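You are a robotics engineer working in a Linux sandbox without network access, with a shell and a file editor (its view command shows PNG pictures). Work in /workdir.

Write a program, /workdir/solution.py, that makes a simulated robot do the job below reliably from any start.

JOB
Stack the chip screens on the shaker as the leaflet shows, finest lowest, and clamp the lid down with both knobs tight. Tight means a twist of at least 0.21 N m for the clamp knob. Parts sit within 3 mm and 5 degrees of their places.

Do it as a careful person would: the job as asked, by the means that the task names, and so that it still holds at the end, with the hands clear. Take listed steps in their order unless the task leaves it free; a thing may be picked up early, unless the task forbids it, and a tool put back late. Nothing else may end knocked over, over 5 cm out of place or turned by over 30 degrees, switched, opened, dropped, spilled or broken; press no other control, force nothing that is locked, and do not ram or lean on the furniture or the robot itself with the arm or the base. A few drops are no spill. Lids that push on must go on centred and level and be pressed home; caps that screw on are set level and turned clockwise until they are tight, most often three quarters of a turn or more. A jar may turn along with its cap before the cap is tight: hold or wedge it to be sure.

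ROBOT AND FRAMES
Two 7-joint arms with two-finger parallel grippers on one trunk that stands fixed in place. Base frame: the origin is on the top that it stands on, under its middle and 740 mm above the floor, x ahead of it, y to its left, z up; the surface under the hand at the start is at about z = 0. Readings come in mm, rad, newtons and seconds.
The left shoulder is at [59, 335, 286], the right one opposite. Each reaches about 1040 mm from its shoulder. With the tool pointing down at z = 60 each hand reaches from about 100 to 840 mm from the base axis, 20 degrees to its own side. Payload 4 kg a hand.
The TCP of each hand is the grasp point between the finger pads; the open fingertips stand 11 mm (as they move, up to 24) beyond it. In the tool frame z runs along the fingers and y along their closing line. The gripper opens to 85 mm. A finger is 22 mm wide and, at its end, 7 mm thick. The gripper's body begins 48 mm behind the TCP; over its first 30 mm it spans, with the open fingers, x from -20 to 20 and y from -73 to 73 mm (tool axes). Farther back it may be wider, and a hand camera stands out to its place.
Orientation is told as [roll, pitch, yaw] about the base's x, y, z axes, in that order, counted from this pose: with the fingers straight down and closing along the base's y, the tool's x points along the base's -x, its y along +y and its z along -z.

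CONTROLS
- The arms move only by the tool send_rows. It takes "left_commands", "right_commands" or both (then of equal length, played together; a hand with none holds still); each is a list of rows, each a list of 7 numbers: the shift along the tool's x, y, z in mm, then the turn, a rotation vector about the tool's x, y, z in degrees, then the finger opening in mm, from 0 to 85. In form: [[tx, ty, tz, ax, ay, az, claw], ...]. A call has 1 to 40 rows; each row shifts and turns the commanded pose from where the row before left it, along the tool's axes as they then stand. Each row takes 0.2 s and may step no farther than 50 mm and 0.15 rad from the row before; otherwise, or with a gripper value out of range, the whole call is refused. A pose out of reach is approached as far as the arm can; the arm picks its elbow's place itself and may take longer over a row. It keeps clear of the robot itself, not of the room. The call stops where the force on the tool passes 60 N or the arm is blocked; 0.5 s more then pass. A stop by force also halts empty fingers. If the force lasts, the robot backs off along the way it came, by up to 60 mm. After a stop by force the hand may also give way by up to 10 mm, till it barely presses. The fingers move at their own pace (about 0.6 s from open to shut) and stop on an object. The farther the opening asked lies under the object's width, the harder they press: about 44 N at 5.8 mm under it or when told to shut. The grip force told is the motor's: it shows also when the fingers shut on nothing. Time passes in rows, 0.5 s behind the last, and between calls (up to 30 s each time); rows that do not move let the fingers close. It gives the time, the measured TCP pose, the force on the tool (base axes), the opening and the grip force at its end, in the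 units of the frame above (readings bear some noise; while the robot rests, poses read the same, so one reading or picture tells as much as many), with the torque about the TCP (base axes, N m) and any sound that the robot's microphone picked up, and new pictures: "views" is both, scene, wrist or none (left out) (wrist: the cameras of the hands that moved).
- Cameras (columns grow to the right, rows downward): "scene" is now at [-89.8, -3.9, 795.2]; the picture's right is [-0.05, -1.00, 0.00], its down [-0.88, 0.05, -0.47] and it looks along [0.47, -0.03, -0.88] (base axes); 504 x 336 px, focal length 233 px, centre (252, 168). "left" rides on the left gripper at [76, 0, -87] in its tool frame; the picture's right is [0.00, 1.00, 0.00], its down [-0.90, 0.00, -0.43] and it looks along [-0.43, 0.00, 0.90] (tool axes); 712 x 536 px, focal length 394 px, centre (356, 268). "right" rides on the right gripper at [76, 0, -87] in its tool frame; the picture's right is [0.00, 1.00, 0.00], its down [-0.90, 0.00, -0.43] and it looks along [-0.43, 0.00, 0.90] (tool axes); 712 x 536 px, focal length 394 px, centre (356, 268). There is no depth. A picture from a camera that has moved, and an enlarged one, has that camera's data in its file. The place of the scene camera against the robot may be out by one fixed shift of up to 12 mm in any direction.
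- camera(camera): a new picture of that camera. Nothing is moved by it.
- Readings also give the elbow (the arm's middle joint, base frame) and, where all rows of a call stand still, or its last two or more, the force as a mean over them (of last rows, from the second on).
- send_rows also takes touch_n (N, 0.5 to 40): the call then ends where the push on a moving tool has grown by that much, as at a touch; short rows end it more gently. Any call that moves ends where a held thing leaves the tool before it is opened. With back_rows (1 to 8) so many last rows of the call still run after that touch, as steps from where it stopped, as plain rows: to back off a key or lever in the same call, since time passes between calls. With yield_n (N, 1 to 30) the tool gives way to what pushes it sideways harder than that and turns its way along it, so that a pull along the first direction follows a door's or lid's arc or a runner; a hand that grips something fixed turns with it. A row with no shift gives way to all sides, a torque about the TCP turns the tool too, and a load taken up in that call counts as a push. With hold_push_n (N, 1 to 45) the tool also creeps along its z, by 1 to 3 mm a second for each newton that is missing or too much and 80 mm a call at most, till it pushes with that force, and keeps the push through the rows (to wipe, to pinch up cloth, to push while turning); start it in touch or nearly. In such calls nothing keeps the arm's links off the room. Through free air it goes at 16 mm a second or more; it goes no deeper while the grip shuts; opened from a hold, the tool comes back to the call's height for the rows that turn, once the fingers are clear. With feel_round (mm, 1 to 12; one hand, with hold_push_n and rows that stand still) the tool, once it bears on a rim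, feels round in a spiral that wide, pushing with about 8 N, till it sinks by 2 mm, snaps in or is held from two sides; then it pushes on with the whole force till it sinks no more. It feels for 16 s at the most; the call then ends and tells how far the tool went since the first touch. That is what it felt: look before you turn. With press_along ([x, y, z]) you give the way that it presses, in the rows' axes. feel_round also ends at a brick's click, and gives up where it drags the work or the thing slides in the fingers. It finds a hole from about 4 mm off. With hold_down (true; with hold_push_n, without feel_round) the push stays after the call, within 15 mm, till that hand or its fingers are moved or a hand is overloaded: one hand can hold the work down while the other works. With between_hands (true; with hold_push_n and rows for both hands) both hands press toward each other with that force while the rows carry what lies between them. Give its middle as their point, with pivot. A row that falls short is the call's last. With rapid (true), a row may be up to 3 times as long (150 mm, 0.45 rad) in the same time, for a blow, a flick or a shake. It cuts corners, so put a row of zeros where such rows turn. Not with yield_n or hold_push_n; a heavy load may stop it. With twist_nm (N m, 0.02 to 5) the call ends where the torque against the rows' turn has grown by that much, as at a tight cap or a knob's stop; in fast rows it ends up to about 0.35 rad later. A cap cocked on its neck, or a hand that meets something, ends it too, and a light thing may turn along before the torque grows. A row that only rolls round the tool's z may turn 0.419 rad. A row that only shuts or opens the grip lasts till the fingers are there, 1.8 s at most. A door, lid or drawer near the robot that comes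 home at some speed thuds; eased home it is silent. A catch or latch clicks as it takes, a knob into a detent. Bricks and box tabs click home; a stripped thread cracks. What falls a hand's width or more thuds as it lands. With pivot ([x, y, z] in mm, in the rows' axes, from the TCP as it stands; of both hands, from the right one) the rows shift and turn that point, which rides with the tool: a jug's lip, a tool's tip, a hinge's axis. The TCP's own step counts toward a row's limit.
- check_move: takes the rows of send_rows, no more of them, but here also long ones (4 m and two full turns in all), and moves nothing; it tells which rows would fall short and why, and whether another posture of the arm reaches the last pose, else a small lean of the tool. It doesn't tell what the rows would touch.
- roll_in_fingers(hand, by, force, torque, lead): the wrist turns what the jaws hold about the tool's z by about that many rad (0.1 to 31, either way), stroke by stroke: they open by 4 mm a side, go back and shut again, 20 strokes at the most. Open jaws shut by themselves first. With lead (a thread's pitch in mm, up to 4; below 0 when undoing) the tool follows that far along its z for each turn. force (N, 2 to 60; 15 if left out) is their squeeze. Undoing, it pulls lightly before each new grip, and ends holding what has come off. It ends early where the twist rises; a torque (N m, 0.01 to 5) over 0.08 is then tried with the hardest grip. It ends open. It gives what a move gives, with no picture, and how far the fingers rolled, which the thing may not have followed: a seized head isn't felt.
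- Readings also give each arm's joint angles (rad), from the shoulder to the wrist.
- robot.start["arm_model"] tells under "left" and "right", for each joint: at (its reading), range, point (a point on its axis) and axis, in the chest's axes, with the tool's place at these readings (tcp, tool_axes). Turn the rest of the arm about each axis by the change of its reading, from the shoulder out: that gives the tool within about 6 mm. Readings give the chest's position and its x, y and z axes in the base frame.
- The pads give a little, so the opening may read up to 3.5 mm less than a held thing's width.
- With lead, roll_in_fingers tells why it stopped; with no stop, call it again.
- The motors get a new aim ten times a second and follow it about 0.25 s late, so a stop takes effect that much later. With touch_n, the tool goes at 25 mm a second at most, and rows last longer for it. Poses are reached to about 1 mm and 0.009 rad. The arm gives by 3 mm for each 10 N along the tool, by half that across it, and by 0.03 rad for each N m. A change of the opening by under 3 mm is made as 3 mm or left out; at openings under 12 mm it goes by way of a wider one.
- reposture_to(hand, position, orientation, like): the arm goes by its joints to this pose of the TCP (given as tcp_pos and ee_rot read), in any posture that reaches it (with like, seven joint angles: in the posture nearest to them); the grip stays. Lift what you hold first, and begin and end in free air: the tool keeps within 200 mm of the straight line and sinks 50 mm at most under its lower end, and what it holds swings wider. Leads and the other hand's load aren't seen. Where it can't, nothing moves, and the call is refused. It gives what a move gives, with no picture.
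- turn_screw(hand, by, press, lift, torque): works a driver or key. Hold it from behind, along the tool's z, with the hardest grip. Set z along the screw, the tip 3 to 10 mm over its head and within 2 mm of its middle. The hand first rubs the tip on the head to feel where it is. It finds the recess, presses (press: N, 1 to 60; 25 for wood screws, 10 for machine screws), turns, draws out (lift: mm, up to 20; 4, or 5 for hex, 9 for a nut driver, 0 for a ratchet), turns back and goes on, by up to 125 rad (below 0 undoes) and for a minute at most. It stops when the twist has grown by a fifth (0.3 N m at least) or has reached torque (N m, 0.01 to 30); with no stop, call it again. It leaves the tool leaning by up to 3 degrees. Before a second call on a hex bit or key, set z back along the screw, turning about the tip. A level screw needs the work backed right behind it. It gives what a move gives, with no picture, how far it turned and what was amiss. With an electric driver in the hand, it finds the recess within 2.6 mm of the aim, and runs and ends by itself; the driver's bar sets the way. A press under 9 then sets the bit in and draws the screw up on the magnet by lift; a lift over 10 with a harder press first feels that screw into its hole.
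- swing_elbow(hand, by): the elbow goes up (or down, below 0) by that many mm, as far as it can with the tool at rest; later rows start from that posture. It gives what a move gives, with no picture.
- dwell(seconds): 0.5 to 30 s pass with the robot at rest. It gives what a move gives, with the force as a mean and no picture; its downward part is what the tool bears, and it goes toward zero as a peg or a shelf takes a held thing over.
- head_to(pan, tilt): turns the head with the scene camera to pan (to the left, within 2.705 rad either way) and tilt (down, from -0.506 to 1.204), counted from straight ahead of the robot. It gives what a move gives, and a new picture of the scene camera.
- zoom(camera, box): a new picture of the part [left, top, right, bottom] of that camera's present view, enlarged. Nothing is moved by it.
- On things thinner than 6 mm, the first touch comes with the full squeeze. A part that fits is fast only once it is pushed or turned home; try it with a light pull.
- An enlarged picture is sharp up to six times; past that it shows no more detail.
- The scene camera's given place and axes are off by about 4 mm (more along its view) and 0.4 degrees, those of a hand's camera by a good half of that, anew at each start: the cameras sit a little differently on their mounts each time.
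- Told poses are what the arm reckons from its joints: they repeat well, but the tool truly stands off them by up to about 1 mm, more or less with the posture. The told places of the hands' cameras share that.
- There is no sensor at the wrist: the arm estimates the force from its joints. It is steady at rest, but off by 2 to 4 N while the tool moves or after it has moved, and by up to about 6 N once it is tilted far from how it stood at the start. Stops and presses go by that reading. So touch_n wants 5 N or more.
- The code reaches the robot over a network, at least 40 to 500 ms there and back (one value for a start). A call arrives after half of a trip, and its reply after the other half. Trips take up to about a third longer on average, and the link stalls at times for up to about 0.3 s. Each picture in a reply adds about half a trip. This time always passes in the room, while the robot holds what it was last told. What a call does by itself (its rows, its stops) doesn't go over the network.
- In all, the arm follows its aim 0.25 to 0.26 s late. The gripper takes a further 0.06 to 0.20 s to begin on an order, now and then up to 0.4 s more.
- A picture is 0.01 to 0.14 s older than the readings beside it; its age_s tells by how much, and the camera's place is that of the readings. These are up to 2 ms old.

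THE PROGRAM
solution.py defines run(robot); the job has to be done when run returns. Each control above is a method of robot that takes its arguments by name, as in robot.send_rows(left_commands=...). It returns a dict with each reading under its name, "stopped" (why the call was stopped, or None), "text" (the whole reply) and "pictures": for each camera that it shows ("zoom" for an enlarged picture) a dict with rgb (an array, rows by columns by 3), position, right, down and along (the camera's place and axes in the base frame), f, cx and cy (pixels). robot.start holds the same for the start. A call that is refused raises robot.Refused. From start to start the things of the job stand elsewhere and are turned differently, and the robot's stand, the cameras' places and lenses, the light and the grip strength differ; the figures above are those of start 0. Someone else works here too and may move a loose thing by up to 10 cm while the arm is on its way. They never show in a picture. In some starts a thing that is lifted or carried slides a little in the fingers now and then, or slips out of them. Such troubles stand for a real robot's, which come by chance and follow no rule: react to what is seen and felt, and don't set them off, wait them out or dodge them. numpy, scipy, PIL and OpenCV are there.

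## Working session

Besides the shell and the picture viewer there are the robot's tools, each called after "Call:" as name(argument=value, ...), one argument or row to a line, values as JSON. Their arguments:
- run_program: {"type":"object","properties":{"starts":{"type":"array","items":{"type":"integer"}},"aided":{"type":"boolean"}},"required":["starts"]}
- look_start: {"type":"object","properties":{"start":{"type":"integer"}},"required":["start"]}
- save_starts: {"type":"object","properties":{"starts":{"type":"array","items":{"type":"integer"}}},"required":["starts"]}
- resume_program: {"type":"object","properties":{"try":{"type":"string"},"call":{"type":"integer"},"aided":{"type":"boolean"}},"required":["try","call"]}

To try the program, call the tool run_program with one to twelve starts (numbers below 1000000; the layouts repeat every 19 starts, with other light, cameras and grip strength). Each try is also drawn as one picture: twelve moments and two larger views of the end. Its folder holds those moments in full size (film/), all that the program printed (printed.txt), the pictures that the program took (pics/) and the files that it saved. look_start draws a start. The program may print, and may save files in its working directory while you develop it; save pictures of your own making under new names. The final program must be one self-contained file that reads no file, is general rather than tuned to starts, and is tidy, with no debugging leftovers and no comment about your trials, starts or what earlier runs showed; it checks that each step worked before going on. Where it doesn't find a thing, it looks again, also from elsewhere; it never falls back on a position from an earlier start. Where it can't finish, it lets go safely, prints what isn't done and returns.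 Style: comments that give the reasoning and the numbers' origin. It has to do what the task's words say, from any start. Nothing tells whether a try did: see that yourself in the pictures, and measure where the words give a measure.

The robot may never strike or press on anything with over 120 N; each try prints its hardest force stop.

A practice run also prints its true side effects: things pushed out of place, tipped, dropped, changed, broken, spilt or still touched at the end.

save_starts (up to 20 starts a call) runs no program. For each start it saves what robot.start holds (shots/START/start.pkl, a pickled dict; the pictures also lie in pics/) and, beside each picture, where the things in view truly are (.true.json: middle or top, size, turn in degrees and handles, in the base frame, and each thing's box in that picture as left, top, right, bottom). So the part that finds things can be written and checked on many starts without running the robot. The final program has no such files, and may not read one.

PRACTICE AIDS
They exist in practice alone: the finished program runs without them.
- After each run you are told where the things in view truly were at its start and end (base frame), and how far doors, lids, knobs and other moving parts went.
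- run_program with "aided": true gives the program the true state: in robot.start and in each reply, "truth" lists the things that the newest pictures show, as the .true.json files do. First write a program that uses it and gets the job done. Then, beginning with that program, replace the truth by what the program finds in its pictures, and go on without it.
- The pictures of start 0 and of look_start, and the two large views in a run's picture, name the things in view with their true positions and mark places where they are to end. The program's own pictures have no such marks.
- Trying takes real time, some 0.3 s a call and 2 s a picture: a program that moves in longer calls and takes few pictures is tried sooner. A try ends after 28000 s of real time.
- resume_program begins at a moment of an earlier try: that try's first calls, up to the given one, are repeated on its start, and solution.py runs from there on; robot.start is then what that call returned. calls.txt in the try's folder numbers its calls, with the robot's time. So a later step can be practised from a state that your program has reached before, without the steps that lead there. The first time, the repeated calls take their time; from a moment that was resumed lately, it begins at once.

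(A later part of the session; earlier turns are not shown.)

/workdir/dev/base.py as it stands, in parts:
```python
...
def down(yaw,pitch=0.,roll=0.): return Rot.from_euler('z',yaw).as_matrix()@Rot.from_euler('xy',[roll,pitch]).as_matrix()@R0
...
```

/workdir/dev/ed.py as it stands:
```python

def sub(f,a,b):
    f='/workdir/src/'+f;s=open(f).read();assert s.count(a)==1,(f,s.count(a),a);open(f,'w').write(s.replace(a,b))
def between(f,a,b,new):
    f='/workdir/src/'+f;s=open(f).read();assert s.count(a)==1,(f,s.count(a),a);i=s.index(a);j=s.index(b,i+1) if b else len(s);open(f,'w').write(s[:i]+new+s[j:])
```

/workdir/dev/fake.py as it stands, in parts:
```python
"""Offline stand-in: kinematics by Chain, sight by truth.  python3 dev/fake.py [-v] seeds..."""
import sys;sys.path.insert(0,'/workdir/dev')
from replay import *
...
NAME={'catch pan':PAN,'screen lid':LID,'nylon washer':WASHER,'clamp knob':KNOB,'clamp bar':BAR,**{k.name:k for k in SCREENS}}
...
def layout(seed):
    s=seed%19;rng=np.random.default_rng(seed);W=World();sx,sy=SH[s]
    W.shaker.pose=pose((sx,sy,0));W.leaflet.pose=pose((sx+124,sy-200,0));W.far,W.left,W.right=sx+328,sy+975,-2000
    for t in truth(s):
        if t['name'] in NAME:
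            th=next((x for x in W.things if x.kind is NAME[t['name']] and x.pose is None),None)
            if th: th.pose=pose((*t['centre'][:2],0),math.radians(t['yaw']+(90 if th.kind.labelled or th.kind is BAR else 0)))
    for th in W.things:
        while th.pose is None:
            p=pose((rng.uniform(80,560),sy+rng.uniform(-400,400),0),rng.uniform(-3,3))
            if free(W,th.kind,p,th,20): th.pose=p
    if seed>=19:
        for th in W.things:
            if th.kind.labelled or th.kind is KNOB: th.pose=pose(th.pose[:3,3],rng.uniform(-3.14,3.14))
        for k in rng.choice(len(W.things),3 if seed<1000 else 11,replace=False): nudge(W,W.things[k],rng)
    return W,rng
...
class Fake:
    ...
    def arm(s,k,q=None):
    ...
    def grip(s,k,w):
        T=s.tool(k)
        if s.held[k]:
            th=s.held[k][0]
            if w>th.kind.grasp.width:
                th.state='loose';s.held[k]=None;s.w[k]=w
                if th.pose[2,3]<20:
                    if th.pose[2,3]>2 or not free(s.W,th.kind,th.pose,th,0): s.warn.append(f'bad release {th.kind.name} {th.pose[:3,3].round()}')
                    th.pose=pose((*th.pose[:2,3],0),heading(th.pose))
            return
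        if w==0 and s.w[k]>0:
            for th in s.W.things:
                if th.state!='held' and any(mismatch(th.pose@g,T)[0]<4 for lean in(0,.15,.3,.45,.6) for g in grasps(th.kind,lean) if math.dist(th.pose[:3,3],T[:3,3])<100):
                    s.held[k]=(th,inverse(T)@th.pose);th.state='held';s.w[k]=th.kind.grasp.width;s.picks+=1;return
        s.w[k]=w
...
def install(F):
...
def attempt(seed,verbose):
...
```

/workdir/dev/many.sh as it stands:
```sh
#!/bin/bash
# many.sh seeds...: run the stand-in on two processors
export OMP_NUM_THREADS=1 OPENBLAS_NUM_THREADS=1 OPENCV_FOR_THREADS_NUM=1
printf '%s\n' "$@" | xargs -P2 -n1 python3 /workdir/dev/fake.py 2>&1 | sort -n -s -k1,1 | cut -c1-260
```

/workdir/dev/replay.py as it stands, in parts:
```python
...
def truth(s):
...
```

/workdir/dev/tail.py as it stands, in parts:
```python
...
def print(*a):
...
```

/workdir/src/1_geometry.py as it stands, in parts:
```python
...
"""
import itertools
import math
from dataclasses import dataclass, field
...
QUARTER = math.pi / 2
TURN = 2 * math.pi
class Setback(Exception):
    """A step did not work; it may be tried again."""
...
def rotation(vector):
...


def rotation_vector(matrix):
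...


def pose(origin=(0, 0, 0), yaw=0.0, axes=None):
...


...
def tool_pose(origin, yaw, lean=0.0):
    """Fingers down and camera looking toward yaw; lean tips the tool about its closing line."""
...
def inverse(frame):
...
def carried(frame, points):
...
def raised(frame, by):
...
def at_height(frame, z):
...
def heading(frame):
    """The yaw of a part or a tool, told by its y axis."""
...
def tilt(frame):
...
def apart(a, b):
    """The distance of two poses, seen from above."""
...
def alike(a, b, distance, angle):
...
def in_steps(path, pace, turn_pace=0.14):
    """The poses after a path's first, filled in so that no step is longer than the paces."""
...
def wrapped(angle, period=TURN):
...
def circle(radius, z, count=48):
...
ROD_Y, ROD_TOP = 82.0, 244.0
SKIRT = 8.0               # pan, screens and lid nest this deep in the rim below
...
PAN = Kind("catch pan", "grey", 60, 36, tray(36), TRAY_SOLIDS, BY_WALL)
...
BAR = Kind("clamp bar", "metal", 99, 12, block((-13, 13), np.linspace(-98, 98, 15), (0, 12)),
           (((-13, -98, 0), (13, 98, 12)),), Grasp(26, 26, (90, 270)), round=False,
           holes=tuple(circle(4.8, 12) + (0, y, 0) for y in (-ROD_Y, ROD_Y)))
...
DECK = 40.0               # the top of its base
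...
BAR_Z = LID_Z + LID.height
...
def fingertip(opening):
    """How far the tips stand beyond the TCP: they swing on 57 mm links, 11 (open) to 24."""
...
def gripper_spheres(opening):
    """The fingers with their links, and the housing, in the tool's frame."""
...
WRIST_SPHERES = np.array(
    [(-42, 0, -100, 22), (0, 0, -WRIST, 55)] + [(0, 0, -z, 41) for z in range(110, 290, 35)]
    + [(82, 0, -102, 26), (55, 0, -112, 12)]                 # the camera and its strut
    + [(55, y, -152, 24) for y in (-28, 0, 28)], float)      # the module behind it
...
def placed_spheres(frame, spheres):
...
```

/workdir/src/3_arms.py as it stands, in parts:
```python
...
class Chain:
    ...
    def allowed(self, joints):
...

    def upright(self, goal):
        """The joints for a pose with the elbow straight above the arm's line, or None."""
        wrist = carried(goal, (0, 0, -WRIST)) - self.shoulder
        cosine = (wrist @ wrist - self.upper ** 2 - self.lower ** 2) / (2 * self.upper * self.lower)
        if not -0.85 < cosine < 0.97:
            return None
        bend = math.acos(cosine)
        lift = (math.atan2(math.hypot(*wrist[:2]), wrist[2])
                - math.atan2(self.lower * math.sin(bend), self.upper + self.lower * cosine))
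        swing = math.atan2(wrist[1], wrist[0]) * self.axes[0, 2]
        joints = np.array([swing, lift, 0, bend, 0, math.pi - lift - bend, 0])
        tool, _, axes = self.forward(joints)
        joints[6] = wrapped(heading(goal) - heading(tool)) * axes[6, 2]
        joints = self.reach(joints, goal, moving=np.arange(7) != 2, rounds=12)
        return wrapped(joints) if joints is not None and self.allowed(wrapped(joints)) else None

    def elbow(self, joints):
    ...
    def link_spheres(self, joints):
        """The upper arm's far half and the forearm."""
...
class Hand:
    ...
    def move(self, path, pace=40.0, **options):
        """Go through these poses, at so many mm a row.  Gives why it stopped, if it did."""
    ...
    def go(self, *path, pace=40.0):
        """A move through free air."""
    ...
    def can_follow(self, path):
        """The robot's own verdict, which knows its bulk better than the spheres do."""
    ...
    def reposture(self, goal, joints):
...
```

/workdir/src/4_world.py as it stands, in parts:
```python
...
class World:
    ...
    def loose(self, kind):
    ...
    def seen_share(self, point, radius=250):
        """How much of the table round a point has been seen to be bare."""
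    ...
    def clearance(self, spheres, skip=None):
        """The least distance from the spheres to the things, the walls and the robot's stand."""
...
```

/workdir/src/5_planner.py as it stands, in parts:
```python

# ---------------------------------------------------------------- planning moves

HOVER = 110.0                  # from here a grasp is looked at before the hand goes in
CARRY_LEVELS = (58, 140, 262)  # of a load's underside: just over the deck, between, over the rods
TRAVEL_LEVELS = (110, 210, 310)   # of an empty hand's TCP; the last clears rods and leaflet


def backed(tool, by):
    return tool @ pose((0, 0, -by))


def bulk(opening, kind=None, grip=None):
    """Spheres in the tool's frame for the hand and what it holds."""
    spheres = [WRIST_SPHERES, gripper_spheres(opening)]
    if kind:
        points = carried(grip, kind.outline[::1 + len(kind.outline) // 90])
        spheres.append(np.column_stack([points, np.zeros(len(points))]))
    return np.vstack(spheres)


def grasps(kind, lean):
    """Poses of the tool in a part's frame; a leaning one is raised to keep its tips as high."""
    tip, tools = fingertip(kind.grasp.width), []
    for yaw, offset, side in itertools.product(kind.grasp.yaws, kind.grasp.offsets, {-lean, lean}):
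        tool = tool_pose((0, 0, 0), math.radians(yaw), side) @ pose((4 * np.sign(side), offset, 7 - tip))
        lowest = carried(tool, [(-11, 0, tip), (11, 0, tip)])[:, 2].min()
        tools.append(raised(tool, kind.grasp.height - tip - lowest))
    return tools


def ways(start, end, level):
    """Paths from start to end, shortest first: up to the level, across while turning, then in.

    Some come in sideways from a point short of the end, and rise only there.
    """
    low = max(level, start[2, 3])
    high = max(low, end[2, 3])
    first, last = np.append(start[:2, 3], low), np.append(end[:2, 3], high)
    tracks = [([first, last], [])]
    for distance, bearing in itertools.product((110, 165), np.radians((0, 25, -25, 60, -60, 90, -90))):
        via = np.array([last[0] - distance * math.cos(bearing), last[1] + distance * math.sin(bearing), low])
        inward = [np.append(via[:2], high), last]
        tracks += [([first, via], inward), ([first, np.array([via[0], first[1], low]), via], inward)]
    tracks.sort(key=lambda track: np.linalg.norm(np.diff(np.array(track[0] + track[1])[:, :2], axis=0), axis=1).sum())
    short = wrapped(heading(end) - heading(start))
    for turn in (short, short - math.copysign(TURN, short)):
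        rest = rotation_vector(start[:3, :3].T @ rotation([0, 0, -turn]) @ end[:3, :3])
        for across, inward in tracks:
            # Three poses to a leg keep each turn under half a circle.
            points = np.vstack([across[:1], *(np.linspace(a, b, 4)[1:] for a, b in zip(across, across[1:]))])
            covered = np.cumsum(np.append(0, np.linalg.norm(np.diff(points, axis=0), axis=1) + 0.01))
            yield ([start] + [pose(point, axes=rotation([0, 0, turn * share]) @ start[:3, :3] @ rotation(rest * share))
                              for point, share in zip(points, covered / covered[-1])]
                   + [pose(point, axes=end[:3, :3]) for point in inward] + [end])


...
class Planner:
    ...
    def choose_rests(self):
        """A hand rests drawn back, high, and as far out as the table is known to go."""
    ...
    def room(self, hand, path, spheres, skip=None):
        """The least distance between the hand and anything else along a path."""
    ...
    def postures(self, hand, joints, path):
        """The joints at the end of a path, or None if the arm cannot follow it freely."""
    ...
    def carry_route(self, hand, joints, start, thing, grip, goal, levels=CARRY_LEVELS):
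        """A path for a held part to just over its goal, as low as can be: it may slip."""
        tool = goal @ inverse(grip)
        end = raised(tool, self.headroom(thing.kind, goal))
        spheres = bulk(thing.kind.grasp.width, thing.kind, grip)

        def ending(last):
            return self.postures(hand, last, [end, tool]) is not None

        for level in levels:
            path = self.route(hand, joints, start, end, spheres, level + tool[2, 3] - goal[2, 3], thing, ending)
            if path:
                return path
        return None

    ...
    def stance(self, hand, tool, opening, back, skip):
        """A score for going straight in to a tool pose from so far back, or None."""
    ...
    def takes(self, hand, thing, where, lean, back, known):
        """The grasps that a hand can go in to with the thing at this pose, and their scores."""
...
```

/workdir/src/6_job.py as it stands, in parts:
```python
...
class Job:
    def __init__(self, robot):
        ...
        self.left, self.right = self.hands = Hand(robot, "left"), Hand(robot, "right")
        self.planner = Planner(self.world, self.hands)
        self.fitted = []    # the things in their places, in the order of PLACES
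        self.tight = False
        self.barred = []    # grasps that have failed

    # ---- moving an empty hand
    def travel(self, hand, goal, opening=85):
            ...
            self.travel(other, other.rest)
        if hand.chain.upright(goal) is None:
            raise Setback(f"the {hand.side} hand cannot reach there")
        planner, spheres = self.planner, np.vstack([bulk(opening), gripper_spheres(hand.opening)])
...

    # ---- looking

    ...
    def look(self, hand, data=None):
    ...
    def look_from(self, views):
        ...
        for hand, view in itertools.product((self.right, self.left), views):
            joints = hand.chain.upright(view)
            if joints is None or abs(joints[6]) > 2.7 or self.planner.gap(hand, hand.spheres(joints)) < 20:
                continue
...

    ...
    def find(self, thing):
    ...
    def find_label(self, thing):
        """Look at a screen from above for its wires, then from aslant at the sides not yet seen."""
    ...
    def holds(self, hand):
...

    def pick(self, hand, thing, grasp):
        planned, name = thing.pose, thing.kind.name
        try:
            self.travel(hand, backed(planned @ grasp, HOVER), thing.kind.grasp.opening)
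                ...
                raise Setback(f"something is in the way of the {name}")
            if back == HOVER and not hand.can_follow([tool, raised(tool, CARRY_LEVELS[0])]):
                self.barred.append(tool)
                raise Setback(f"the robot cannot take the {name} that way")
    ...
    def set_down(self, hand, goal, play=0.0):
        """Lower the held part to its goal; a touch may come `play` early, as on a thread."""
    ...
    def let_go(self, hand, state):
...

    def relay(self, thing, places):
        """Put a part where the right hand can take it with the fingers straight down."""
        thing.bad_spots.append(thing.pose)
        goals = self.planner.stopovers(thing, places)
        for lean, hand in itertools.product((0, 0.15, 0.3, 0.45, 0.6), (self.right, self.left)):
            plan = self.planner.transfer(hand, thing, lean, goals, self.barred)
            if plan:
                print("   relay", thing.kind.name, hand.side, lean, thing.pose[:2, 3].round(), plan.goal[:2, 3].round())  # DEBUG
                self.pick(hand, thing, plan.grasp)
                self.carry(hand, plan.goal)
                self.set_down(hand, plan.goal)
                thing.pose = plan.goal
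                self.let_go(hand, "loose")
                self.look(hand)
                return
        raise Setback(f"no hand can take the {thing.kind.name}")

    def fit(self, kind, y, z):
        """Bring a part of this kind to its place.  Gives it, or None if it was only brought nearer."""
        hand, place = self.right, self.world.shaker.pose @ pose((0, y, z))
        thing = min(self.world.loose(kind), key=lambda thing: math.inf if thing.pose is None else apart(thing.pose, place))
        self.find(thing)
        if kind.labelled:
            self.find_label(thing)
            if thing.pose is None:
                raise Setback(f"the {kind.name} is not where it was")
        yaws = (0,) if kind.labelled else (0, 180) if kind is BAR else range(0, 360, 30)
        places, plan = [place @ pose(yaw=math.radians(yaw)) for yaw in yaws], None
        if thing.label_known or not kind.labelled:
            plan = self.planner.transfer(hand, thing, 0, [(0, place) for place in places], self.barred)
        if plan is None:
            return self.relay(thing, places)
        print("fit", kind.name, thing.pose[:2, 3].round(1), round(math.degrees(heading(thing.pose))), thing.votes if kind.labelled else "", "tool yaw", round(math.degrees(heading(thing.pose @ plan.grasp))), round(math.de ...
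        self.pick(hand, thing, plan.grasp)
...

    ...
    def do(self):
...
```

```bash
cat /tmp/bash_jobs.1000/b36d0c7dd85d/std*
```

```text
real	14m44.335s
user	29m1.492s
sys	0m5.277s
0 FAIL 0 t79 cpu72 picks1 rep0 pics13 gap28 10 ['Setback: no way for the right hand', 'Not finished: too many setbacks'] 
1 OK t1096 cpu138 picks15 rep6 pics108 gap2 8 ['Setback: no way for the left hand'] 
2 OK t1040 cpu81 picks14 rep6 pics100 gap2 6 ['no way for the right hand', 'Setback: no way for the right hand'] 
3 FAIL 7 t450 cpu208 picks10 rep7 pics66 gap2 28 ['Setback: no way for the right hand', 'no way for the right hand', 'Not finished: too many setbacks'] 
4 FAIL 1 t132 cpu62 picks2 rep2 pics21 gap8 11 ['Setback: no way for the left hand', 'Not finished: too many setbacks'] 
5 FAIL 1 t92 cpu148 picks1 rep0 pics15 gap8 11 ['Setback: no way for the left hand', 'Not finished: too many setbacks'] 
6 OK t1088 cpu92 picks14 rep8 pics104 gap2 2 ['Setback: no way for the left hand'] 
7 OK t997 cpu90 picks15 rep4 pics103 gap2 6 ['Setback: no way for the left hand'] 
8 FAIL 10 t670 cpu91 picks14 rep5 pics87 gap2 11 ['Setback: no way for the left hand', 'Setback: no hand can take the knob', 'Not finished: too many setbacks'] 
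9 FAIL 0 t83 cpu68 picks1 rep0 pics14 gap28 10 ['Setback: no way for the right hand', 'Not finished: too many setbacks'] 
10 FAIL 8 t472 cpu131 picks12 rep7 pics75 gap2 19 ['Setback: no way for the right hand', 'Not finished: too many setbacks'] 
11 FAIL 0 t55 cpu3 picks1 rep0 pics11 gap28 2 ['Setback: no way to carry the catch pan', 'Not finished: holding'] 
12 FAIL 6 t379 cpu99 picks8 rep3 pics55 gap6 19 ['no way for the right hand', 'Setback: no way for the right hand', 'Setback: no hand can take the clamp bar'] 
13 OK t1001 cpu72 picks13 rep4 pics98 gap2 4 ['Setback: no way for the left hand'] 
14 FAIL 0 t188 cpu91 picks5 rep4 pics33 gap27 6 ['Setback: no way for the right hand', 'Not finished: too many setbacks'] 
15 FAIL 9 t465 cpu81 picks12 rep3 pics76 gap2 13 ['no way for the right hand', 'Setback: no way for the left hand', 'Not finished: too many setbacks'] 
16 OK t1092 cpu94 picks15 rep9 pics107 gap2 5 ['Setback: no way for the right hand', 'no way for the right hand', 'Setback: no way for the left hand'] 
17 OK t978 cpu85 picks13 rep6 pics95 gap2 5 ['Setback: no way for the left hand'] 
18 FAIL 0 t265 cpu22 picks0 rep7 pics37 gap20 1 ['Not finished: the washer is nowhere to be seen'] 
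```

```bash
cd /workdir && python3 - <<'E'
import sys;sys.path.insert(0,'/workdir/dev')
from ed import *
between('5_planner.py','    low = max(level, start[2, 3])','    tracks = [([first, last], [])]','''    first, last = (np.append(frame[:2, 3], max(level, frame[2, 3])) for frame in (start, end))
    low = min(first[2], last[2])
''')
sub('5_planner.py','inward = [np.append(via[:2], high), last]','inward = [np.append(via[:2], last[2]), last]')
E
export OMP_NUM_THREADS=1 OPENBLAS_NUM_THREADS=1; python3 dev/fake.py -v 11 | tail -3 | cut -c1-200; python3 -m cProfile -s tottime dev/fake.py 0 | head -24 | cut -c1-160
```

```text
[129 379] fit knob [189. 100.] 27  tool yaw -93 -90
[142 538] fit knob [ 417. -574.] 26  tool yaw 146 120
11 OK t911 cpu40 picks12 rep1 pics88 gap2 0  
0 OK t1027 cpu32 picks14 rep2 pics101 gap2 0  
         18738083 function calls (18720489 primitive calls) in 33.265 seconds

   Ordered by: internal time

   ncalls  tottime  percall  cumtime  percall filename:lineno(function)
   829182    5.033    0.000    5.033    0.000 {Rodrigues}
    67918    3.939    0.000    7.949    0.000 solution.py:723(forward)
     8218    2.861    0.000    7.851    0.001 solution.py:1010(clearance)
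    17909    2.567    0.000    4.221    0.000 solution.py:910(gap_to)
      101    1.337    0.013    2.446    0.024 fake.py:123(picture)
     4439    1.015    0.000    3.034    0.001 solution.py:108(in_steps)
   525587    0.965    0.000    1.345    0.000 _twodim_base_impl.py:176(eye)
   436938    0.717    0.000    2.237    0.000 solution.py:48(pose)
   182513    0.706    0.000    0.771    0.000 solution.py:69(carried)
   765113    0.673    0.000    5.344    0.000 solution.py:40(rotation)
   127819    0.639    0.000    0.639    0.000 {built-in method numpy._core._multiarray_umath.c_einsum}
    16920    0.616    0.000    7.616    0.000 solution.py:733(reach)
   444082    0.597    0.000    0.597    0.000 {method 'reduce' of 'numpy.ufunc' objects}
  1034258    0.439    0.000    0.439    0.000 {built-in method numpy.array}
   151213    0.433    0.000    0.569    0.000 _shape_base_impl.py:628(column_stack)
    37957    0.396    0.000    0.713    0.000 function_base.py:26(linspace)
    86478    0.309    0.000    0.609    0.000 solution.py:65(inverse)
      101    0.306    0.003    0.308    0.003 _shape_base_impl.py:676(dstack)
```

```bash
cd /workdir && python3 - <<'E'
import sys;sys.path.insert(0,'/workdir/dev')
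from ed import *
sub('6_job.py','''    def pick(self, hand, thing, grasp):
        planned, name = thing.pose, thing.kind.name
''','''    def pick(self, thing, plan):
        hand, grasp, planned, name = plan.hand, plan.grasp, thing.pose, thing.kind.name
''')
sub('6_job.py','''            if back == HOVER and not hand.can_follow([tool, raised(tool, CARRY_LEVELS[0])]):
''','''            if back == HOVER and not self.can_bring(thing, plan):
''')
sub('6_job.py','''    def pick(self, thing, plan):
''','''    def can_bring(self, thing, plan):
        """Check a plan once more from the posture that the arm has really come to."""
        hand, tool = plan.hand, thing.pose @ plan.grasp
        lifted = raised(tool, CARRY_LEVELS[0])
        joints = self.planner.postures(hand, hand.joints, [hand.now, tool, lifted])
        path = joints is not None and self.planner.carry_route(hand, joints, lifted, thing, inverse(plan.grasp), plan.goal)
        return bool(path) and hand.can_follow([tool, *path, plan.goal @ plan.grasp])

    def pick(self, thing, plan):
''')
s=open('/workdir/src/6_job.py').read().replace('self.pick(hand, thing, plan.grasp)','self.pick(thing, plan)');open('/workdir/src/6_job.py','w').write(s)
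E
time dev/many.sh $(seq 1 10) $(seq 12 18)
```

```text
1 OK t1127 cpu83 picks16 rep8 pics114 gap2 1 ['Setback: the robot cannot take the washer that way'] 
2 OK t1036 cpu57 picks14 rep7 pics100 gap2 0  
3 OK t1100 cpu57 picks16 rep5 pics112 gap2 0  
4 OK t1010 cpu58 picks15 rep2 pics102 gap2 0  
5 FAIL 6 t353 cpu35 picks8 rep0 pics56 gap8 11 ['Setback: no hand can take the clamp bar', 'Not finished: too many setbacks'] 
6 OK t1073 cpu73 picks14 rep6 pics104 gap2 0  
7 OK t1025 cpu62 picks15 rep3 pics106 gap2 3 ['Setback: the robot cannot take the blue screen that way'] 
8 OK t1069 cpu68 picks16 rep4 pics111 gap2 0  
9 OK t1078 cpu60 picks16 rep6 pics107 gap2 1 ['Setback: no way for the left hand'] 
10 OK t1026 cpu44 picks15 rep7 pics104 gap2 0  
12 OK t1091 cpu49 picks15 rep5 pics104 gap2 0  
13 OK t970 cpu39 picks13 rep3 pics95 gap2 0  
14 OK t1309 cpu175 picks22 rep11 pics151 gap2 14 ['Setback: the robot cannot take the blue screen that way', 'Setback: the robot cannot take the knob that way'] 
15 OK t1096 cpu83 picks15 rep7 pics109 gap2 8 ['Setback: the robot cannot take the washer that way', 'Setback: no way for the left hand'] 
16 OK t1087 cpu75 picks15 rep7 pics107 gap2 1 ['no way for the right hand'] 
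17 OK t966 cpu59 picks13 rep4 pics95 gap2 0  
18 FAIL 0 t255 cpu19 picks0 rep7 pics37 gap20 1 ['Not finished: the washer is nowhere to be seen'] 
real	9m33.164s
user	18m25.553s
sys	0m6.729s
```

```bash
cd /workdir && python3 - <<'E'
s=open('dev/fake.py').read()
s=s.replace("""    for t in truth(s):
        if t['name'] in NAME:""","""    for t in truth(s):
        if t['name'].startswith('lea'): W.leaflet.pose=pose((t['centre'][0]-95,t['centre'][1],0),math.radians(t['yaw']+90))
        if t['name'] in NAME:""")
open('dev/fake.py','w').write(s)
E
cat > /tmp/t.py <<'E'
import sys;sys.path.insert(0,'/workdir/dev')
from fake import *
old=S.Job.can_bring
def cb(job,thing,plan):
    r=old(job,thing,plan);h=plan.hand
    if not r:
        up=h.chain.upright(h.now);j=h.joints;h.joints=up;P=job.planner
        tool=thing.pose@plan.grasp;lifted=raised(tool,58);q=P.postures(h,up,[h.now,tool,lifted])
        print(' CB',thing.kind.name,h.side,h.now[:3,3].round(),j.round(2),up.round(2),q is not None and bool(P.carry_route(h,q,lifted,thing,inverse(plan.grasp),plan.goal)));h.joints=j
    return r
S.Job.can_bring=cb
attempt(int(sys.argv[1]),len(sys.argv)>2)
E
export OMP_NUM_THREADS=1 OPENBLAS_NUM_THREADS=1; (python3 /tmp/t.py 14 -v | grep -v found > /tmp/a.txt &  python3 /tmp/t.py 15 > /tmp/b.txt; wait); cat /tmp/a.txt /tmp/b.txt | grep -v "Setback: the robot"| cut -c1-200
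```

```text
[10 38] calibrated [0. 0. 0.] [0. 0. 0.] 1.0 [415.  65.] -0.0 0.2 5
[11 42]    relay catch pan left 0 [369. 482.] [590. 180.]
[25 78]    relay catch pan right 0 [590. 180.] [590. 180.]
[37 112]    relay catch pan right 0 [590. 180.] [590. 180.]
[48 137]    relay catch pan right 0 [590. 180.] [590. 180.]
[59 161]    relay catch pan right 0 [590. 180.] [590. 180.]
[70 185]    relay catch pan right 0 [590. 180.] [590. 180.]
[81 210]    relay catch pan right 0 [590. 180.] [550. 220.]
[92 236]    relay catch pan right 0 [550. 220.] [150. 200.]
[103 264] fit catch pan [150. 200.] -180  tool yaw -30 -90
[120 316]    relay blue screen right 0 [ 242. -408.] [ 470. -440.]
 CB blue screen right [ 299. -417.  150.] [-0.93  0.19 -0.66  2.31  0.18  0.7   1.57] [-0.36  0.13  0.    2.32  0.    0.69  1.77] True
[122 322]    relay blue screen right 0 [ 242. -408.] [ 470. -440.]
 CB blue screen right [ 287. -445.  150.] [-1.    0.18 -0.6   2.31  0.16  0.69  1.18] [-0.47  0.13  0.    2.32  0.    0.69  1.36] True
[124 326]    relay blue screen right 0 [ 242. -408.] [ 470. -440.]
 CB blue screen right [ 299. -417.  150.] [-1.14  0.24 -0.9   2.3   0.28  0.71 -1.7 ] [-0.36  0.13  0.    2.32  0.    0.69 -1.37] True
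[126 334]    relay blue screen right 0.15 [ 242. -408.] [ 470. -440.]
 CB blue screen right [ 298. -386.  150.] [-1.07  0.31 -0.89  2.24  0.19  0.82 -0.88] [-0.34  0.19  0.    2.26 -0.12  0.82 -0.51] True
[128 340]    relay blue screen right 0.15 [ 242. -408.] [ 470. -440.]
 CB blue screen right [ 301. -418.  150.] [-1.    0.3  -0.98  2.28  0.54  0.83  0.79] [-0.18  0.16  0.    2.3   0.22  0.73  1.16] True
[130 347]    relay blue screen right 0.15 [ 242. -408.] [ 470. -440.]
 CB blue screen right [ 288. -446.  150.] [-1.07  0.32 -0.9   2.24  0.47  0.87  0.47] [-0.33  0.19  0.    2.26  0.17  0.78  0.83] True
[132 352]    relay blue screen right 0.15 [ 242. -408.] [ 470. -440.]
 CB blue screen right [ 298. -386.  150.] [-1.08  0.32 -0.9   2.24  0.2   0.82  2.25] [-0.34  0.19  0.    2.26 -0.12  0.82  2.63] True
[134 359]    relay blue screen right 0.15 [ 242. -408.] [ 470. -440.]
[145 394] fit blue screen [ 470. -440.] -9 [ 2.  0.  0. -2.] tool yaw -99 -90
 CB blue screen right [ 413. -431.  150.] [-0.77  0.43 -0.65  1.99  0.35  0.83  1.34] [-0.28  0.35  0.    2.    0.    0.79  1.7 ] True
[147 403] fit blue screen [ 470. -440.] -9 [ 2.  0.  0. -2.] tool yaw -99 -90
[161 442] fit green screen [363. 282.] -18 [ 1. -2.  0.  0.] tool yaw -108 -90
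[172 468] fit yellow screen [ 419. -294.] 93 [ 1.  0.  0. -1.] tool yaw -162 105
[190 517] fit red screen [198. 378.] -87 [ 1.  0. -1. -2.] tool yaw -162 -75
[202 549] fit lid [ 358. -119.] 0  tool yaw 135 135
[213 581] fit clamp bar [181.  84.] -67  tool yaw -157 -90
[226 615] fit washer [248. 264.] 0  tool yaw -90 -90
[237 644]    relay washer left 0 [580. 369.] [390. 240.]
[251 679] fit washer [390. 240.] 0  tool yaw -120 -90
[263 713] fit knob [210. -44.] 9  tool yaw -51 -60
[278 876] fit knob [ 224. -137.] 19  tool yaw -101 -90
 CB knob right [ 224. -137.  142.] [ 1.04  0.15  0.2   2.35 -0.05  0.65  0.58] [0.86 0.15 0.   2.34 0.   0.65 0.52] True
[280 881] fit knob [ 224. -137.] 19  tool yaw -41 -60
 CB knob right [ 224. -137.  142.] [ 1.    0.15  0.16  2.35 -0.04  0.65  1.61] [0.86 0.15 0.   2.34 0.   0.65 1.57] True
[282 886] fit knob [ 224. -137.] 19  tool yaw -161 -120
 CB knob right [ 224. -137.  142.] [ 1.1   0.15  0.27  2.35 -0.06  0.65 -0.45] [ 0.86  0.15  0.    2.34  0.    0.65 -0.53] True
[284 893] fit knob [ 224. -137.] 19  tool yaw 139 120
 CB knob right [ 224. -137.  142.] [ 1.14  0.15  0.32  2.35 -0.08  0.65 -1.48] [ 0.86  0.15  0.    2.34  0.    0.65 -1.58] True
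[286 898] fit knob [ 224. -137.] 19  tool yaw 79 120
 CB knob right [ 224. -137.  142.] [ 1.19  0.15  0.37  2.35 -0.09  0.65 -2.52] [ 0.86  0.15  0.    2.34  0.    0.65 -2.62] True
[288 903] fit knob [ 224. -137.] 19  tool yaw 19 -60
 CB knob right [ 224. -137.  142.] [ 0.97  0.15  0.12  2.35 -0.03  0.65  2.65] [0.86 0.15 0.   2.34 0.   0.65 2.61] True
[290 914]    relay knob right 0.3 [ 224. -137.] [270. -20.]
[301 940] fit knob [270. -20.] 79  tool yaw -41 -60
 CB washer right [ 96. 135. 136.] [ 1.51  0.57  0.17  1.68 -0.3   0.94 -1.18] [ 1.39  0.57  0.    1.68 -0.19  0.93 -1.28] True
 CB washer right [ 94. 143. 136.] [ 1.46  0.63  0.07  1.57 -0.18  1.05 -0.78] [ 1.42  0.63  0.    1.57 -0.14  1.04 -0.82] True
 CB washer right [ 94. 127. 136.] [ 1.51  0.51  0.16  1.79 -0.31  0.81 -1.69] [ 1.4   0.51  0.    1.79 -0.2   0.8  -1.79] True
```

```bash
cd /workdir && cat > /tmp/t.py <<'E'
import sys;sys.path.insert(0,'/workdir/dev')
from fake import *
def setup(seed):
    F=Fake(seed);install(F);S.print=lambda *a:None;job=S.Job(F);W=job.world
    for a,b in zip([W.shaker,W.leaflet]+W.things,[F.W.shaker,F.W.leaflet]+F.W.things): a.pose=b.pose.copy()
    W.far,W.left,W.right=F.W.far,F.W.left-60,W.shaker.pose[1,3]-600;W.bare[:]=True;job.planner.choose_rests();return F,job,W
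if __name__=='__main__':
    F,job,W=setup(14);t=W.things[0];t.pose=pose((590,180,0));P=job.planner;h=job.right
    place=W.shaker.pose@pose((0,0,40));G=grasps(PAN,0)
    tk=P.takes(h,t,t.pose,0,HOVER,{});print([(round(math.degrees(heading(G[i]))),(t.pose@G[i])[:2,3].round().tolist(),round(s)) for i,s in tk.items()])
    for i in list(tk)[:3]:
      for yaw in range(0,360,30):
        goal=place@pose(yaw=math.radians(yaw))
        if P.stance(h,goal@G[i],24,40,t) is None: continue
        lifted=raised(t.pose,58)@G[i];q=h.chain.upright(lifted);tool=goal@G[i];end=raised(tool,22);sp=bulk(4,PAN,inverse(G[i]))
        path=next(ways(lifted,end,302));print(i,yaw,q.round(1),round(P.room(h,path,sp,t)),P.postures(h,q,path),P.postures(h,q,path[:2]))
E
python3 /tmp/t.py
```

```text
[(90, [532.0, 180.0], 9), (105, [534.0, 165.0], 11), (120, [540.0, 151.0], 17), (-90, [532.0, 180.0], 13), (-75, [534.0, 165.0], 13), (-60, [540.0, 151.0], 17), (-45, [549.0, 139.0], 20), (-30, [561.0, 130.0], 20), (-15, [575.0, 124.0], 2)]
13 0 [ 0.8  1.2  0.   0.6  0.   1.4 -2.4] 12 None None
13 150 [ 0.8  1.2  0.   0.6  0.   1.4 -2.4] 6 None None
13 180 [ 0.8  1.2  0.   0.6  0.   1.4 -2.4] 12 None None
15 150 [ 0.8  1.1  0.   0.7  0.   1.4 -2.1] 14 None None
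15 330 [ 0.8  1.1  0.   0.7  0.   1.4 -2.1] 14 None None
17 120 [ 0.8  1.1  0.   0.7  0.   1.3 -1.8] 6 None None
17 150 [ 0.8  1.1  0.   0.7  0.   1.3 -1.8] 12 None None
17 330 [ 0.8  1.1  0.   0.7  0.   1.3 -1.8] 12 None None
```

```bash
cd /workdir && python3 - <<'E'
import sys;sys.path.insert(0,'/workdir/dev')
from ed import *
sub('3_arms.py','''    def upright(self, goal):
        """The joints for a pose with the elbow straight above the arm's line, or None."""''','''    def upright(self, goal, swivel=0.0):
        """The joints for a pose with the elbow up and the third joint at swivel, or None."""''')
sub('3_arms.py','''        joints = self.reach(joints, goal, moving=np.arange(7) != 2, rounds=12)
''','''        joints[2] = swivel
        joints = self.reach(joints, goal, moving=np.arange(7) != 2, rounds=12)
''')
open('/workdir/src/5_planner.py','w').write('''

# ---------------------------------------------------------------- planning moves

HOVER = 110.0                     # from here a grasp is looked at before the hand goes in
CARRY_LEVELS = (58, 140, 262)     # of a load's underside: just over the deck, between, over the rods
TRAVEL_LEVELS = (110, 210, 310)   # of an empty hand's TCP; the last clears rods and leaflet
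LEANS = (0, 0.15, 0.3, 0.45, 0.6, 0.75)   # close to its shoulder an arm only reaches in aslant


def backed(tool, by):
    return tool @ pose((0, 0, -by))


def bulk(opening, kind=None, grip=None):
    """Spheres in the tool's frame for the hand and what it holds."""
    spheres = [WRIST_SPHERES, gripper_spheres(opening)]
    if kind:
        points = carried(grip, kind.outline[::1 + len(kind.outline) // 90])
        spheres.append(np.column_stack([points, np.zeros(len(points))]))
    return np.vstack(spheres)


@functools.cache
def grasps(kind, lean):
    """Poses of the tool in a part's frame; a leaning one is raised to keep its tips as high."""
    tip, tools = fingertip(kind.grasp.width), []
    for yaw, offset, side in itertools.product(kind.grasp.yaws, kind.grasp.offsets, {-lean, lean}):
        tool = tool_pose((0, 0, 0), math.radians(yaw), side) @ pose((4 * np.sign(side), offset, 7 - tip))
        lowest = carried(tool, [(-11, 0, tip), (11, 0, tip)])[:, 2].min()
        tools.append(raised(tool, kind.grasp.height - tip - lowest))
    return tools


def ways(start, end, level, shoulder):
    """Paths from start to end, shortest first: up to the level, across while turning, then in.

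    Some come in sideways from a point short of the end, and rise only there.  One draws
    back toward the shoulder as it rises, since an outstretched arm cannot go straight up.
    """
    first, last = (np.append(frame[:2, 3], max(level, frame[2, 3])) for frame in (start, end))
    low = min(first[2], last[2])
    tracks = [([first, last], [])]
    for distance, bearing in itertools.product((110, 165), np.radians((0, 25, -25, 60, -60, 90, -90))):
        via = np.append(last[:2] - distance * np.array([math.cos(bearing), math.sin(bearing)]), low)
        inward = [np.append(via[:2], last[2]), last]
        tracks += [([first, via], inward), ([first, np.array([via[0], first[1], low]), via], inward)]
    tracks.sort(key=lambda track: np.linalg.norm(np.diff(track[0] + track[1], axis=0)[:, :2], axis=1).sum())
    tracks.append(([first + 0.2 * (shoulder - first) * (1, 1, 0), last], []))
    short = wrapped(heading(end) - heading(start))
    for turn in (short, short - math.copysign(TURN, short)):
        tipping = rotation_vector(start[:3, :3].T @ rotation([0, 0, -turn]) @ end[:3, :3])
        for across, inward in tracks:
            # Three poses to a leg keep each turn under half a circle.
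            legs = [np.linspace(a, b, 4)[1:] for a, b in zip(across, across[1:])]
            points = np.vstack([across[0], *legs])
            covered = np.cumsum(np.append(0, np.linalg.norm(np.diff(points, axis=0), axis=1) + 0.01))
            axes = [rotation([0, 0, turn * share]) @ start[:3, :3] @ rotation(tipping * share)
                    for share in covered / covered[-1]]
            yield [start, *(pose(point, axes=turned) for point, turned in zip(points, axes)),
                   *(pose(point, axes=end[:3, :3]) for point in inward), end]


@dataclass
class Plan:
    hand: Hand
    start: np.ndarray   # the part's pose at the start
    grasp: np.ndarray   # the tool's pose in the part's frame
    goal: np.ndarray    # the part's pose at the end


class Planner:
    """Checks an arm's moves against the world, with the other arm at rest."""

    def __init__(self, world, left, right):
        self.world, self.left, self.right = world, left, right
        self.other = {}    # for each hand, the other arm's bulk
        self.barred = []   # poses of the tool in which a grasp has failed
        self.choose_rests()

    def choose_rests(self):
        """A hand rests drawn back, high, and as far out as the table is known to go."""
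        for hand, other, edge in ((self.left, self.right, self.world.left),
                                  (self.right, self.left, self.world.right)):
            outward = math.copysign(1, edge)
            hand.rest = tool_pose((250, outward * min(abs(edge) - 130, 600), 440), -QUARTER * outward)
            self.other[other] = hand.spheres(hand.chain.upright(hand.rest))

    # ---- room for the hand and the arm

    def gap(self, hand, spheres, skip=None):
        """The least distance from the spheres to anything else; 25 mm less to the other arm."""
        if np.min(spheres[:, 2] - spheres[:, 3]) < 0:
            return -1.0
        other = self.other[hand]
        near = spheres[np.abs(spheres[:, 1] - other[:, 1].mean()) < 330]
        between = cdist(near[:, :3], other[:, :3]) - near[:, 3:] - other[:, 3] - 25
        return min(self.world.clearance(spheres, skip), between.min(initial=math.inf))

    def room(self, hand, path, spheres, skip=None):
        """The least gap round the hand along a path."""
        poses = [path[0]] + in_steps(path, 12)
        return self.gap(hand, np.vstack([placed_spheres(frame, spheres) for frame in poses]), skip)

    def posture(self, hand, tool):
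        """Joints for a pose, with the elbow up or as little aside as the trunk asks; or None."""
        for swivel in (0, 0.25, -0.25, 0.5, -0.5):
            joints = hand.chain.upright(tool, swivel)
            if joints is None and swivel == 0:
                break
            if joints is not None and self.gap(hand, hand.chain.link_spheres(joints)) > 25:
                return joints
        return None

    def postures(self, hand, joints, path):
        """The joints at the end of a path, or None if the arm cannot follow it freely."""
        links = []
        for frame in in_steps(path, 40):
            joints = hand.chain.reach(joints, frame)
            if not hand.chain.allowed(joints):
                return None
            links.append(hand.chain.link_spheres(joints))
        return joints if self.gap(hand, np.vstack(links)) > 10 else None

    # ---- paths

    def route(self, hand, joints, start, end, spheres, levels, ending, skip=None):
        """A free path at the lowest level that has one, or None.

        ending tells whether the joints that a path ends in will do.
        """
        margin = min(12, *(self.room(hand, [frame], spheres, skip) - 1 for frame in (start, end)))
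        for level in levels:
            for path in ways(start, end, level, hand.chain.shoulder):
                if self.room(hand, path, spheres, skip) >= margin:
                    last = self.postures(hand, joints, path)
                    if last is not None and ending(last):
                        return path
        return None

    def empty_route(self, hand, joints, start, end, spheres, like=None):
        """A path for an empty hand, or None.  With like, the elbow ends as in those joints."""
        def ending(last):
            return like is None or math.dist(hand.chain.elbow(last), hand.chain.elbow(like)) < 90

        return self.route(hand, joints, start, end, spheres, TRAVEL_LEVELS, ending)

    def staging(self, hand, near, swivel=0.0):
        """A high pose toward this one in which the tool is free to spin round, and its joints."""
        shoulder = hand.chain.shoulder[:2]
        line = near[:2, 3] - shoulder
        x, y = shoulder + line * np.clip(np.linalg.norm(line), 300, 480) / np.linalg.norm(line)
        y = np.clip(y, self.world.right + 130, self.world.left - 130)
        for turn in (0, 0.4, -0.4):
            stage = tool_pose((max(x, 220), y, 370), heading(near) + turn)
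            joints = hand.chain.upright(stage, swivel)
            if joints is not None:
                return stage, joints
        raise Setback(f"the {hand.side} arm has no room to turn")

    @staticmethod
    def headroom(goal):
        """How far above its goal a part is free of what it goes into or onto."""
        if goal[2, 3] < DECK / 2:
            return CARRY_LEVELS[0]
        return SKIRT + 14 if goal[2, 3] < BAR_Z else ROD_TOP + 12 - goal[2, 3]

    def carry_route(self, hand, joints, start, thing, grip, goal, levels=CARRY_LEVELS):
        """A path for a held part to just over its goal, as low as can be: it may slip."""
        tool = goal @ inverse(grip)
        end = raised(tool, self.headroom(goal))

        def ending(last):
            return self.postures(hand, last, [end, tool]) is not None

        return self.route(hand, joints, start, end, bulk(thing.kind.grasp.width, thing.kind, grip),
                          np.add(levels, tool[2, 3] - goal[2, 3]), ending, thing)

    def whole_route(self, thing, plan, joints, levels=CARRY_LEVELS):
        """A plan's path from hovering over the part in these joints to its goal, or None."""
        tool = plan.start @ plan.grasp
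        path = [backed(tool, HOVER), tool, raised(tool, CARRY_LEVELS[0])]
        joints = self.postures(plan.hand, joints, path)
        if joints is None:
            return None
        carry = self.carry_route(plan.hand, joints, path[-1], thing, inverse(plan.grasp), plan.goal, levels)
        return carry and [tool, *carry, plan.goal @ plan.grasp]

    # ---- grasps and places

    def stance(self, hand, tool, opening, back, skip):
        """A score for going straight in to a tool pose from so far back, or None."""
        path = [backed(tool, back), tool]
        joints = self.posture(hand, tool)
        if joints is None or self.posture(hand, path[0]) is None:
            return None
        room = self.room(hand, path, bulk(opening), skip)
        if room < 4:
            return None
        # Room round the hand counts most, then room in the wrist's and the elbow's ranges.
        return min(room, 20) - 6 * max(abs(joints[6]) - 1.8, 0) - 20 * max(joints[3] - 2.2, 0)

    def takes(self, hand, thing, where, lean, back, known):
        """The scores, by their numbers, of the grasps that work with the thing at this pose."""
        scores = {}
        for number, grasp in enumerate(grasps(thing.kind, lean)):
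            tool = where @ grasp
            key = (back, *np.round(np.append(tool[:3, 3], tool[:3, :3] * 20)))
            if key not in known:
                known[key] = self.stance(hand, tool, thing.kind.grasp.opening, back, thing)
            if known[key] is not None:
                scores[number] = known[key]
        return scores

    def transfer(self, hand, thing, start, lean, goals):
        """The best way for a hand to bring a thing to one of the goals (rank, pose), or None."""
        tools, known, options = grasps(thing.kind, lean), {}, []
        takes = {number: score for number, score in self.takes(hand, thing, start, lean, HOVER, known).items()
                 if not any(alike(start @ tools[number], other, 25, 0.3) for other in self.barred)}
        for rank, goal in goals if takes else ():
            turn = abs(wrapped(heading(goal) - heading(start)))
            options += [(takes[number] + score + rank - 2 * turn, Plan(hand, start, tools[number], goal))
                        for number, score in self.takes(hand, thing, goal, lean, 40, known).items()
                        if number in takes]
        plans = [plan for _, plan in sorted(options, key=lambda option: -option[0])]
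        # Neighbours in the list are much alike, so a few are tried from all over its better half.
        for level, plan in itertools.product(CARRY_LEVELS, plans[::1 + len(plans) // 16][:8]):
            if self.whole_route(thing, plan, self.posture(hand, backed(start @ plan.grasp, HOVER)), [level]):
                return plan
        return None

    def free_spots(self, thing, near):
        """Bare places within the right hand's reach: roomy, well in reach and near a pose first."""
        radius, spots = thing.kind.radius, []
        for x, y in itertools.product(range(130, 620, 20), range(-800, 480, 20)):
            reach, spot = math.dist((x, y), self.right.chain.shoulder[:2]), pose((x, y, 0))
            if 290 < reach < 740 and self.world.seen_share(spot[:2, 3], radius + 10) > 0.95:
                room = self.world.clearance(np.array([(x, y, 0, radius)]), thing)
                if room > 12:
                    awkward = max(abs(reach - 500) - 130, 0)
                    spots.append((min(room, 50) - apart(spot, near) / 8 - awkward / 3, spot))
        found = []
        for _, spot in sorted(spots, key=lambda spot: -spot[0]):
            if all(apart(spot, other) > 55 for other in found):
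                found.append(spot)
        return found

    def stopovers(self, thing, places):
        """Poses on the table (rank, pose) with a grasp that also suits one of the thing's places."""
        known, goals = {}, []
        useful = set().union(*(self.takes(self.right, thing, place, 0, 40, known) for _, place in places))
        for order, spot in enumerate(self.free_spots(thing, thing.pose)):
            for turn in np.radians((0, 60, -60, 120, -120)):
                goal = pose(spot[:3, 3], heading(thing.pose) + turn)
                if not any(alike(goal, other, 50, 0.6) for other in thing.bad_spots):
                    scores = self.takes(self.right, thing, goal, 0, HOVER, known)
                    best = sorted(scores[number] for number in useful & set(scores))[-3:]
                    if best and best[-1] > 2:
                        goals.append((np.mean(best) + len(best) - 2 * order, goal))
            if len(goals) > 25:
                break
        return goals

    def relay(self, thing, places):
        """A plan to put a thing where the right hand can bring it to its place from, or None."""
        goals = self.stopovers(thing, places)
        for lean, hand in itertools.product(LEANS, (self.right, self.left)):
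            while plan := self.transfer(hand, thing, thing.pose, lean, goals):
                if self.transfer(self.right, thing, plan.goal, 0, places):
                    return plan
                goals = [(rank, goal) for rank, goal in goals if apart(goal, plan.goal) > 1]
        return None
''')
sub('1_geometry.py','import itertools\n','import functools\nimport itertools\n')
sub('6_job.py','Planner(self.world, self.hands)','Planner(self.world, *self.hands)')
sub('6_job.py','        self.barred = []    # grasps that have failed\n','')
between('6_job.py','        if hand.chain.upright(goal) is None:\n','    # ---- looking','''        planner, like = self.planner, self.planner.posture(hand, goal)
        if like is None:
            raise Setback(f"the {hand.side} hand cannot reach there")
        spheres = np.vstack([bulk(opening), gripper_spheres(hand.opening)])
        hand.opening = float(opening)
        path = planner.empty_route(hand, hand.joints, hand.now, goal, spheres, like)
        if path is None:
            # Straight moves would wind the arm up, so it goes by its joints, over everything.
            stage, joints = planner.staging(hand, goal, like[2])
            path = planner.empty_route(hand, joints, stage, goal, spheres)
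            if path is None:
                raise Setback(f"no way for the {hand.side} hand")
            out = planner.empty_route(hand, hand.joints, hand.now, planner.staging(hand, hand.now)[0], spheres)
            hand.move(out[1:] if out else [at_height(hand.now, 370)])
            if hand.now[2, 3] < 320:
                raise Setback(f"the {hand.side} hand cannot rise")
            hand.reposture(stage, joints)
        hand.go(*path[1:])

''')
sub('6_job.py','''            joints = hand.chain.upright(view)
            if joints is None or abs(joints[6]) > 2.7''','''            joints = self.planner.posture(hand, view)
            if joints is None or abs(joints[6]) > 2.7''')
sub('6_job.py','''            joints = hand.chain.upright(view)
            if joints is None or self.planner''','''            joints = self.planner.posture(hand, view)
            if joints is None or self.planner''')
between('6_job.py','    def can_bring(','    def pick(','''    def can_bring(self, thing, plan):
        """Check a plan from the posture that the arm has come to, or else from the planned one."""
        hand = plan.hand
        path = self.planner.whole_route(thing, plan, hand.joints)
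        joints = self.planner.posture(hand, hand.now)
        if path is None and joints is not None and np.abs(joints - hand.joints).max() < 1.2:
            hand.reposture(hand.now, joints)
            path = self.planner.whole_route(thing, plan, hand.joints)
        return path is not None and hand.can_follow(path)

''')
between('6_job.py','    def relay(','        print("fit"','''    def relay(self, thing, places):
        """Put a part where the right hand can take it with the fingers straight down."""
        thing.bad_spots.append(thing.pose)
        plan = self.planner.relay(thing, places)
        if plan is None:
            raise Setback(f"no hand can take the {thing.kind.name}")
        hand = plan.hand
        print("   relay", thing.kind.name, hand.side, round(math.pi - tilt(plan.grasp), 2), thing.pose[:2, 3].round(), plan.goal[:2, 3].round())  # DEBUG
        self.pick(thing, plan)
        self.carry(hand, plan.goal)
        self.set_down(hand, plan.goal)
        thing.pose = plan.goal
        self.let_go(hand, "loose")
        self.look(hand)

    def fit(self, kind, y, z):
        """Bring a part of this kind to its place.  Gives it, or None if it was only brought nearer."""
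        hand, place = self.right, self.world.shaker.pose @ pose((0, y, z))
        thing = min(self.world.loose(kind), key=lambda thing: math.inf if thing.pose is None else apart(thing.pose, place))
        self.find(thing)
        if kind.labelled:
            self.find_label(thing)
            if thing.pose is None:
                raise Setback(f"the {kind.name} is not where it was")
        yaws = (0,) if kind.labelled else (0, 180) if kind is BAR else range(0, 360, 30)
        places, plan = [(0, place @ pose(yaw=math.radians(yaw))) for yaw in yaws], None
        if thing.label_known or not kind.labelled:
            plan = self.planner.transfer(hand, thing, thing.pose, 0, places)
        if plan is None:
            return self.relay(thing, places)
''')
s=open('/workdir/src/6_job.py').read().replace('self.barred','self.planner.barred').replace('headroom(thing.kind, goal)','headroom(goal)');open('/workdir/src/6_job.py','w').write(s)
E
sed -i 's/for lean in(0,.15,.3,.45,.6) for/for lean in LEANS for/' dev/fake.py
time dev/many.sh 5 14 15 18 9 7 1 16
```

```text
1 OK t1068 cpu50 picks15 rep3 pics108 gap2 0  
5 FAIL 6 t352 cpu56 picks8 rep0 pics56 gap8 11 ['Setback: no hand can take the clamp bar', 'Not finished: too many setbacks'] 
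7 OK t1001 cpu80 picks15 rep5 pics103 gap2 0  
9 OK t1067 cpu67 picks16 rep2 pics107 gap2 0  
14 OK t998 cpu84 picks14 rep9 pics98 gap2 0  
15 OK t1035 cpu105 picks14 rep8 pics101 gap2 0  
16 OK t1090 cpu74 picks15 rep7 pics107 gap2 1 ['no way for the right hand'] 
18 OK t1030 cpu67 picks15 rep4 pics105 gap2 0  
real	5m23.393s
user	9m49.614s
sys	0m2.915s
```

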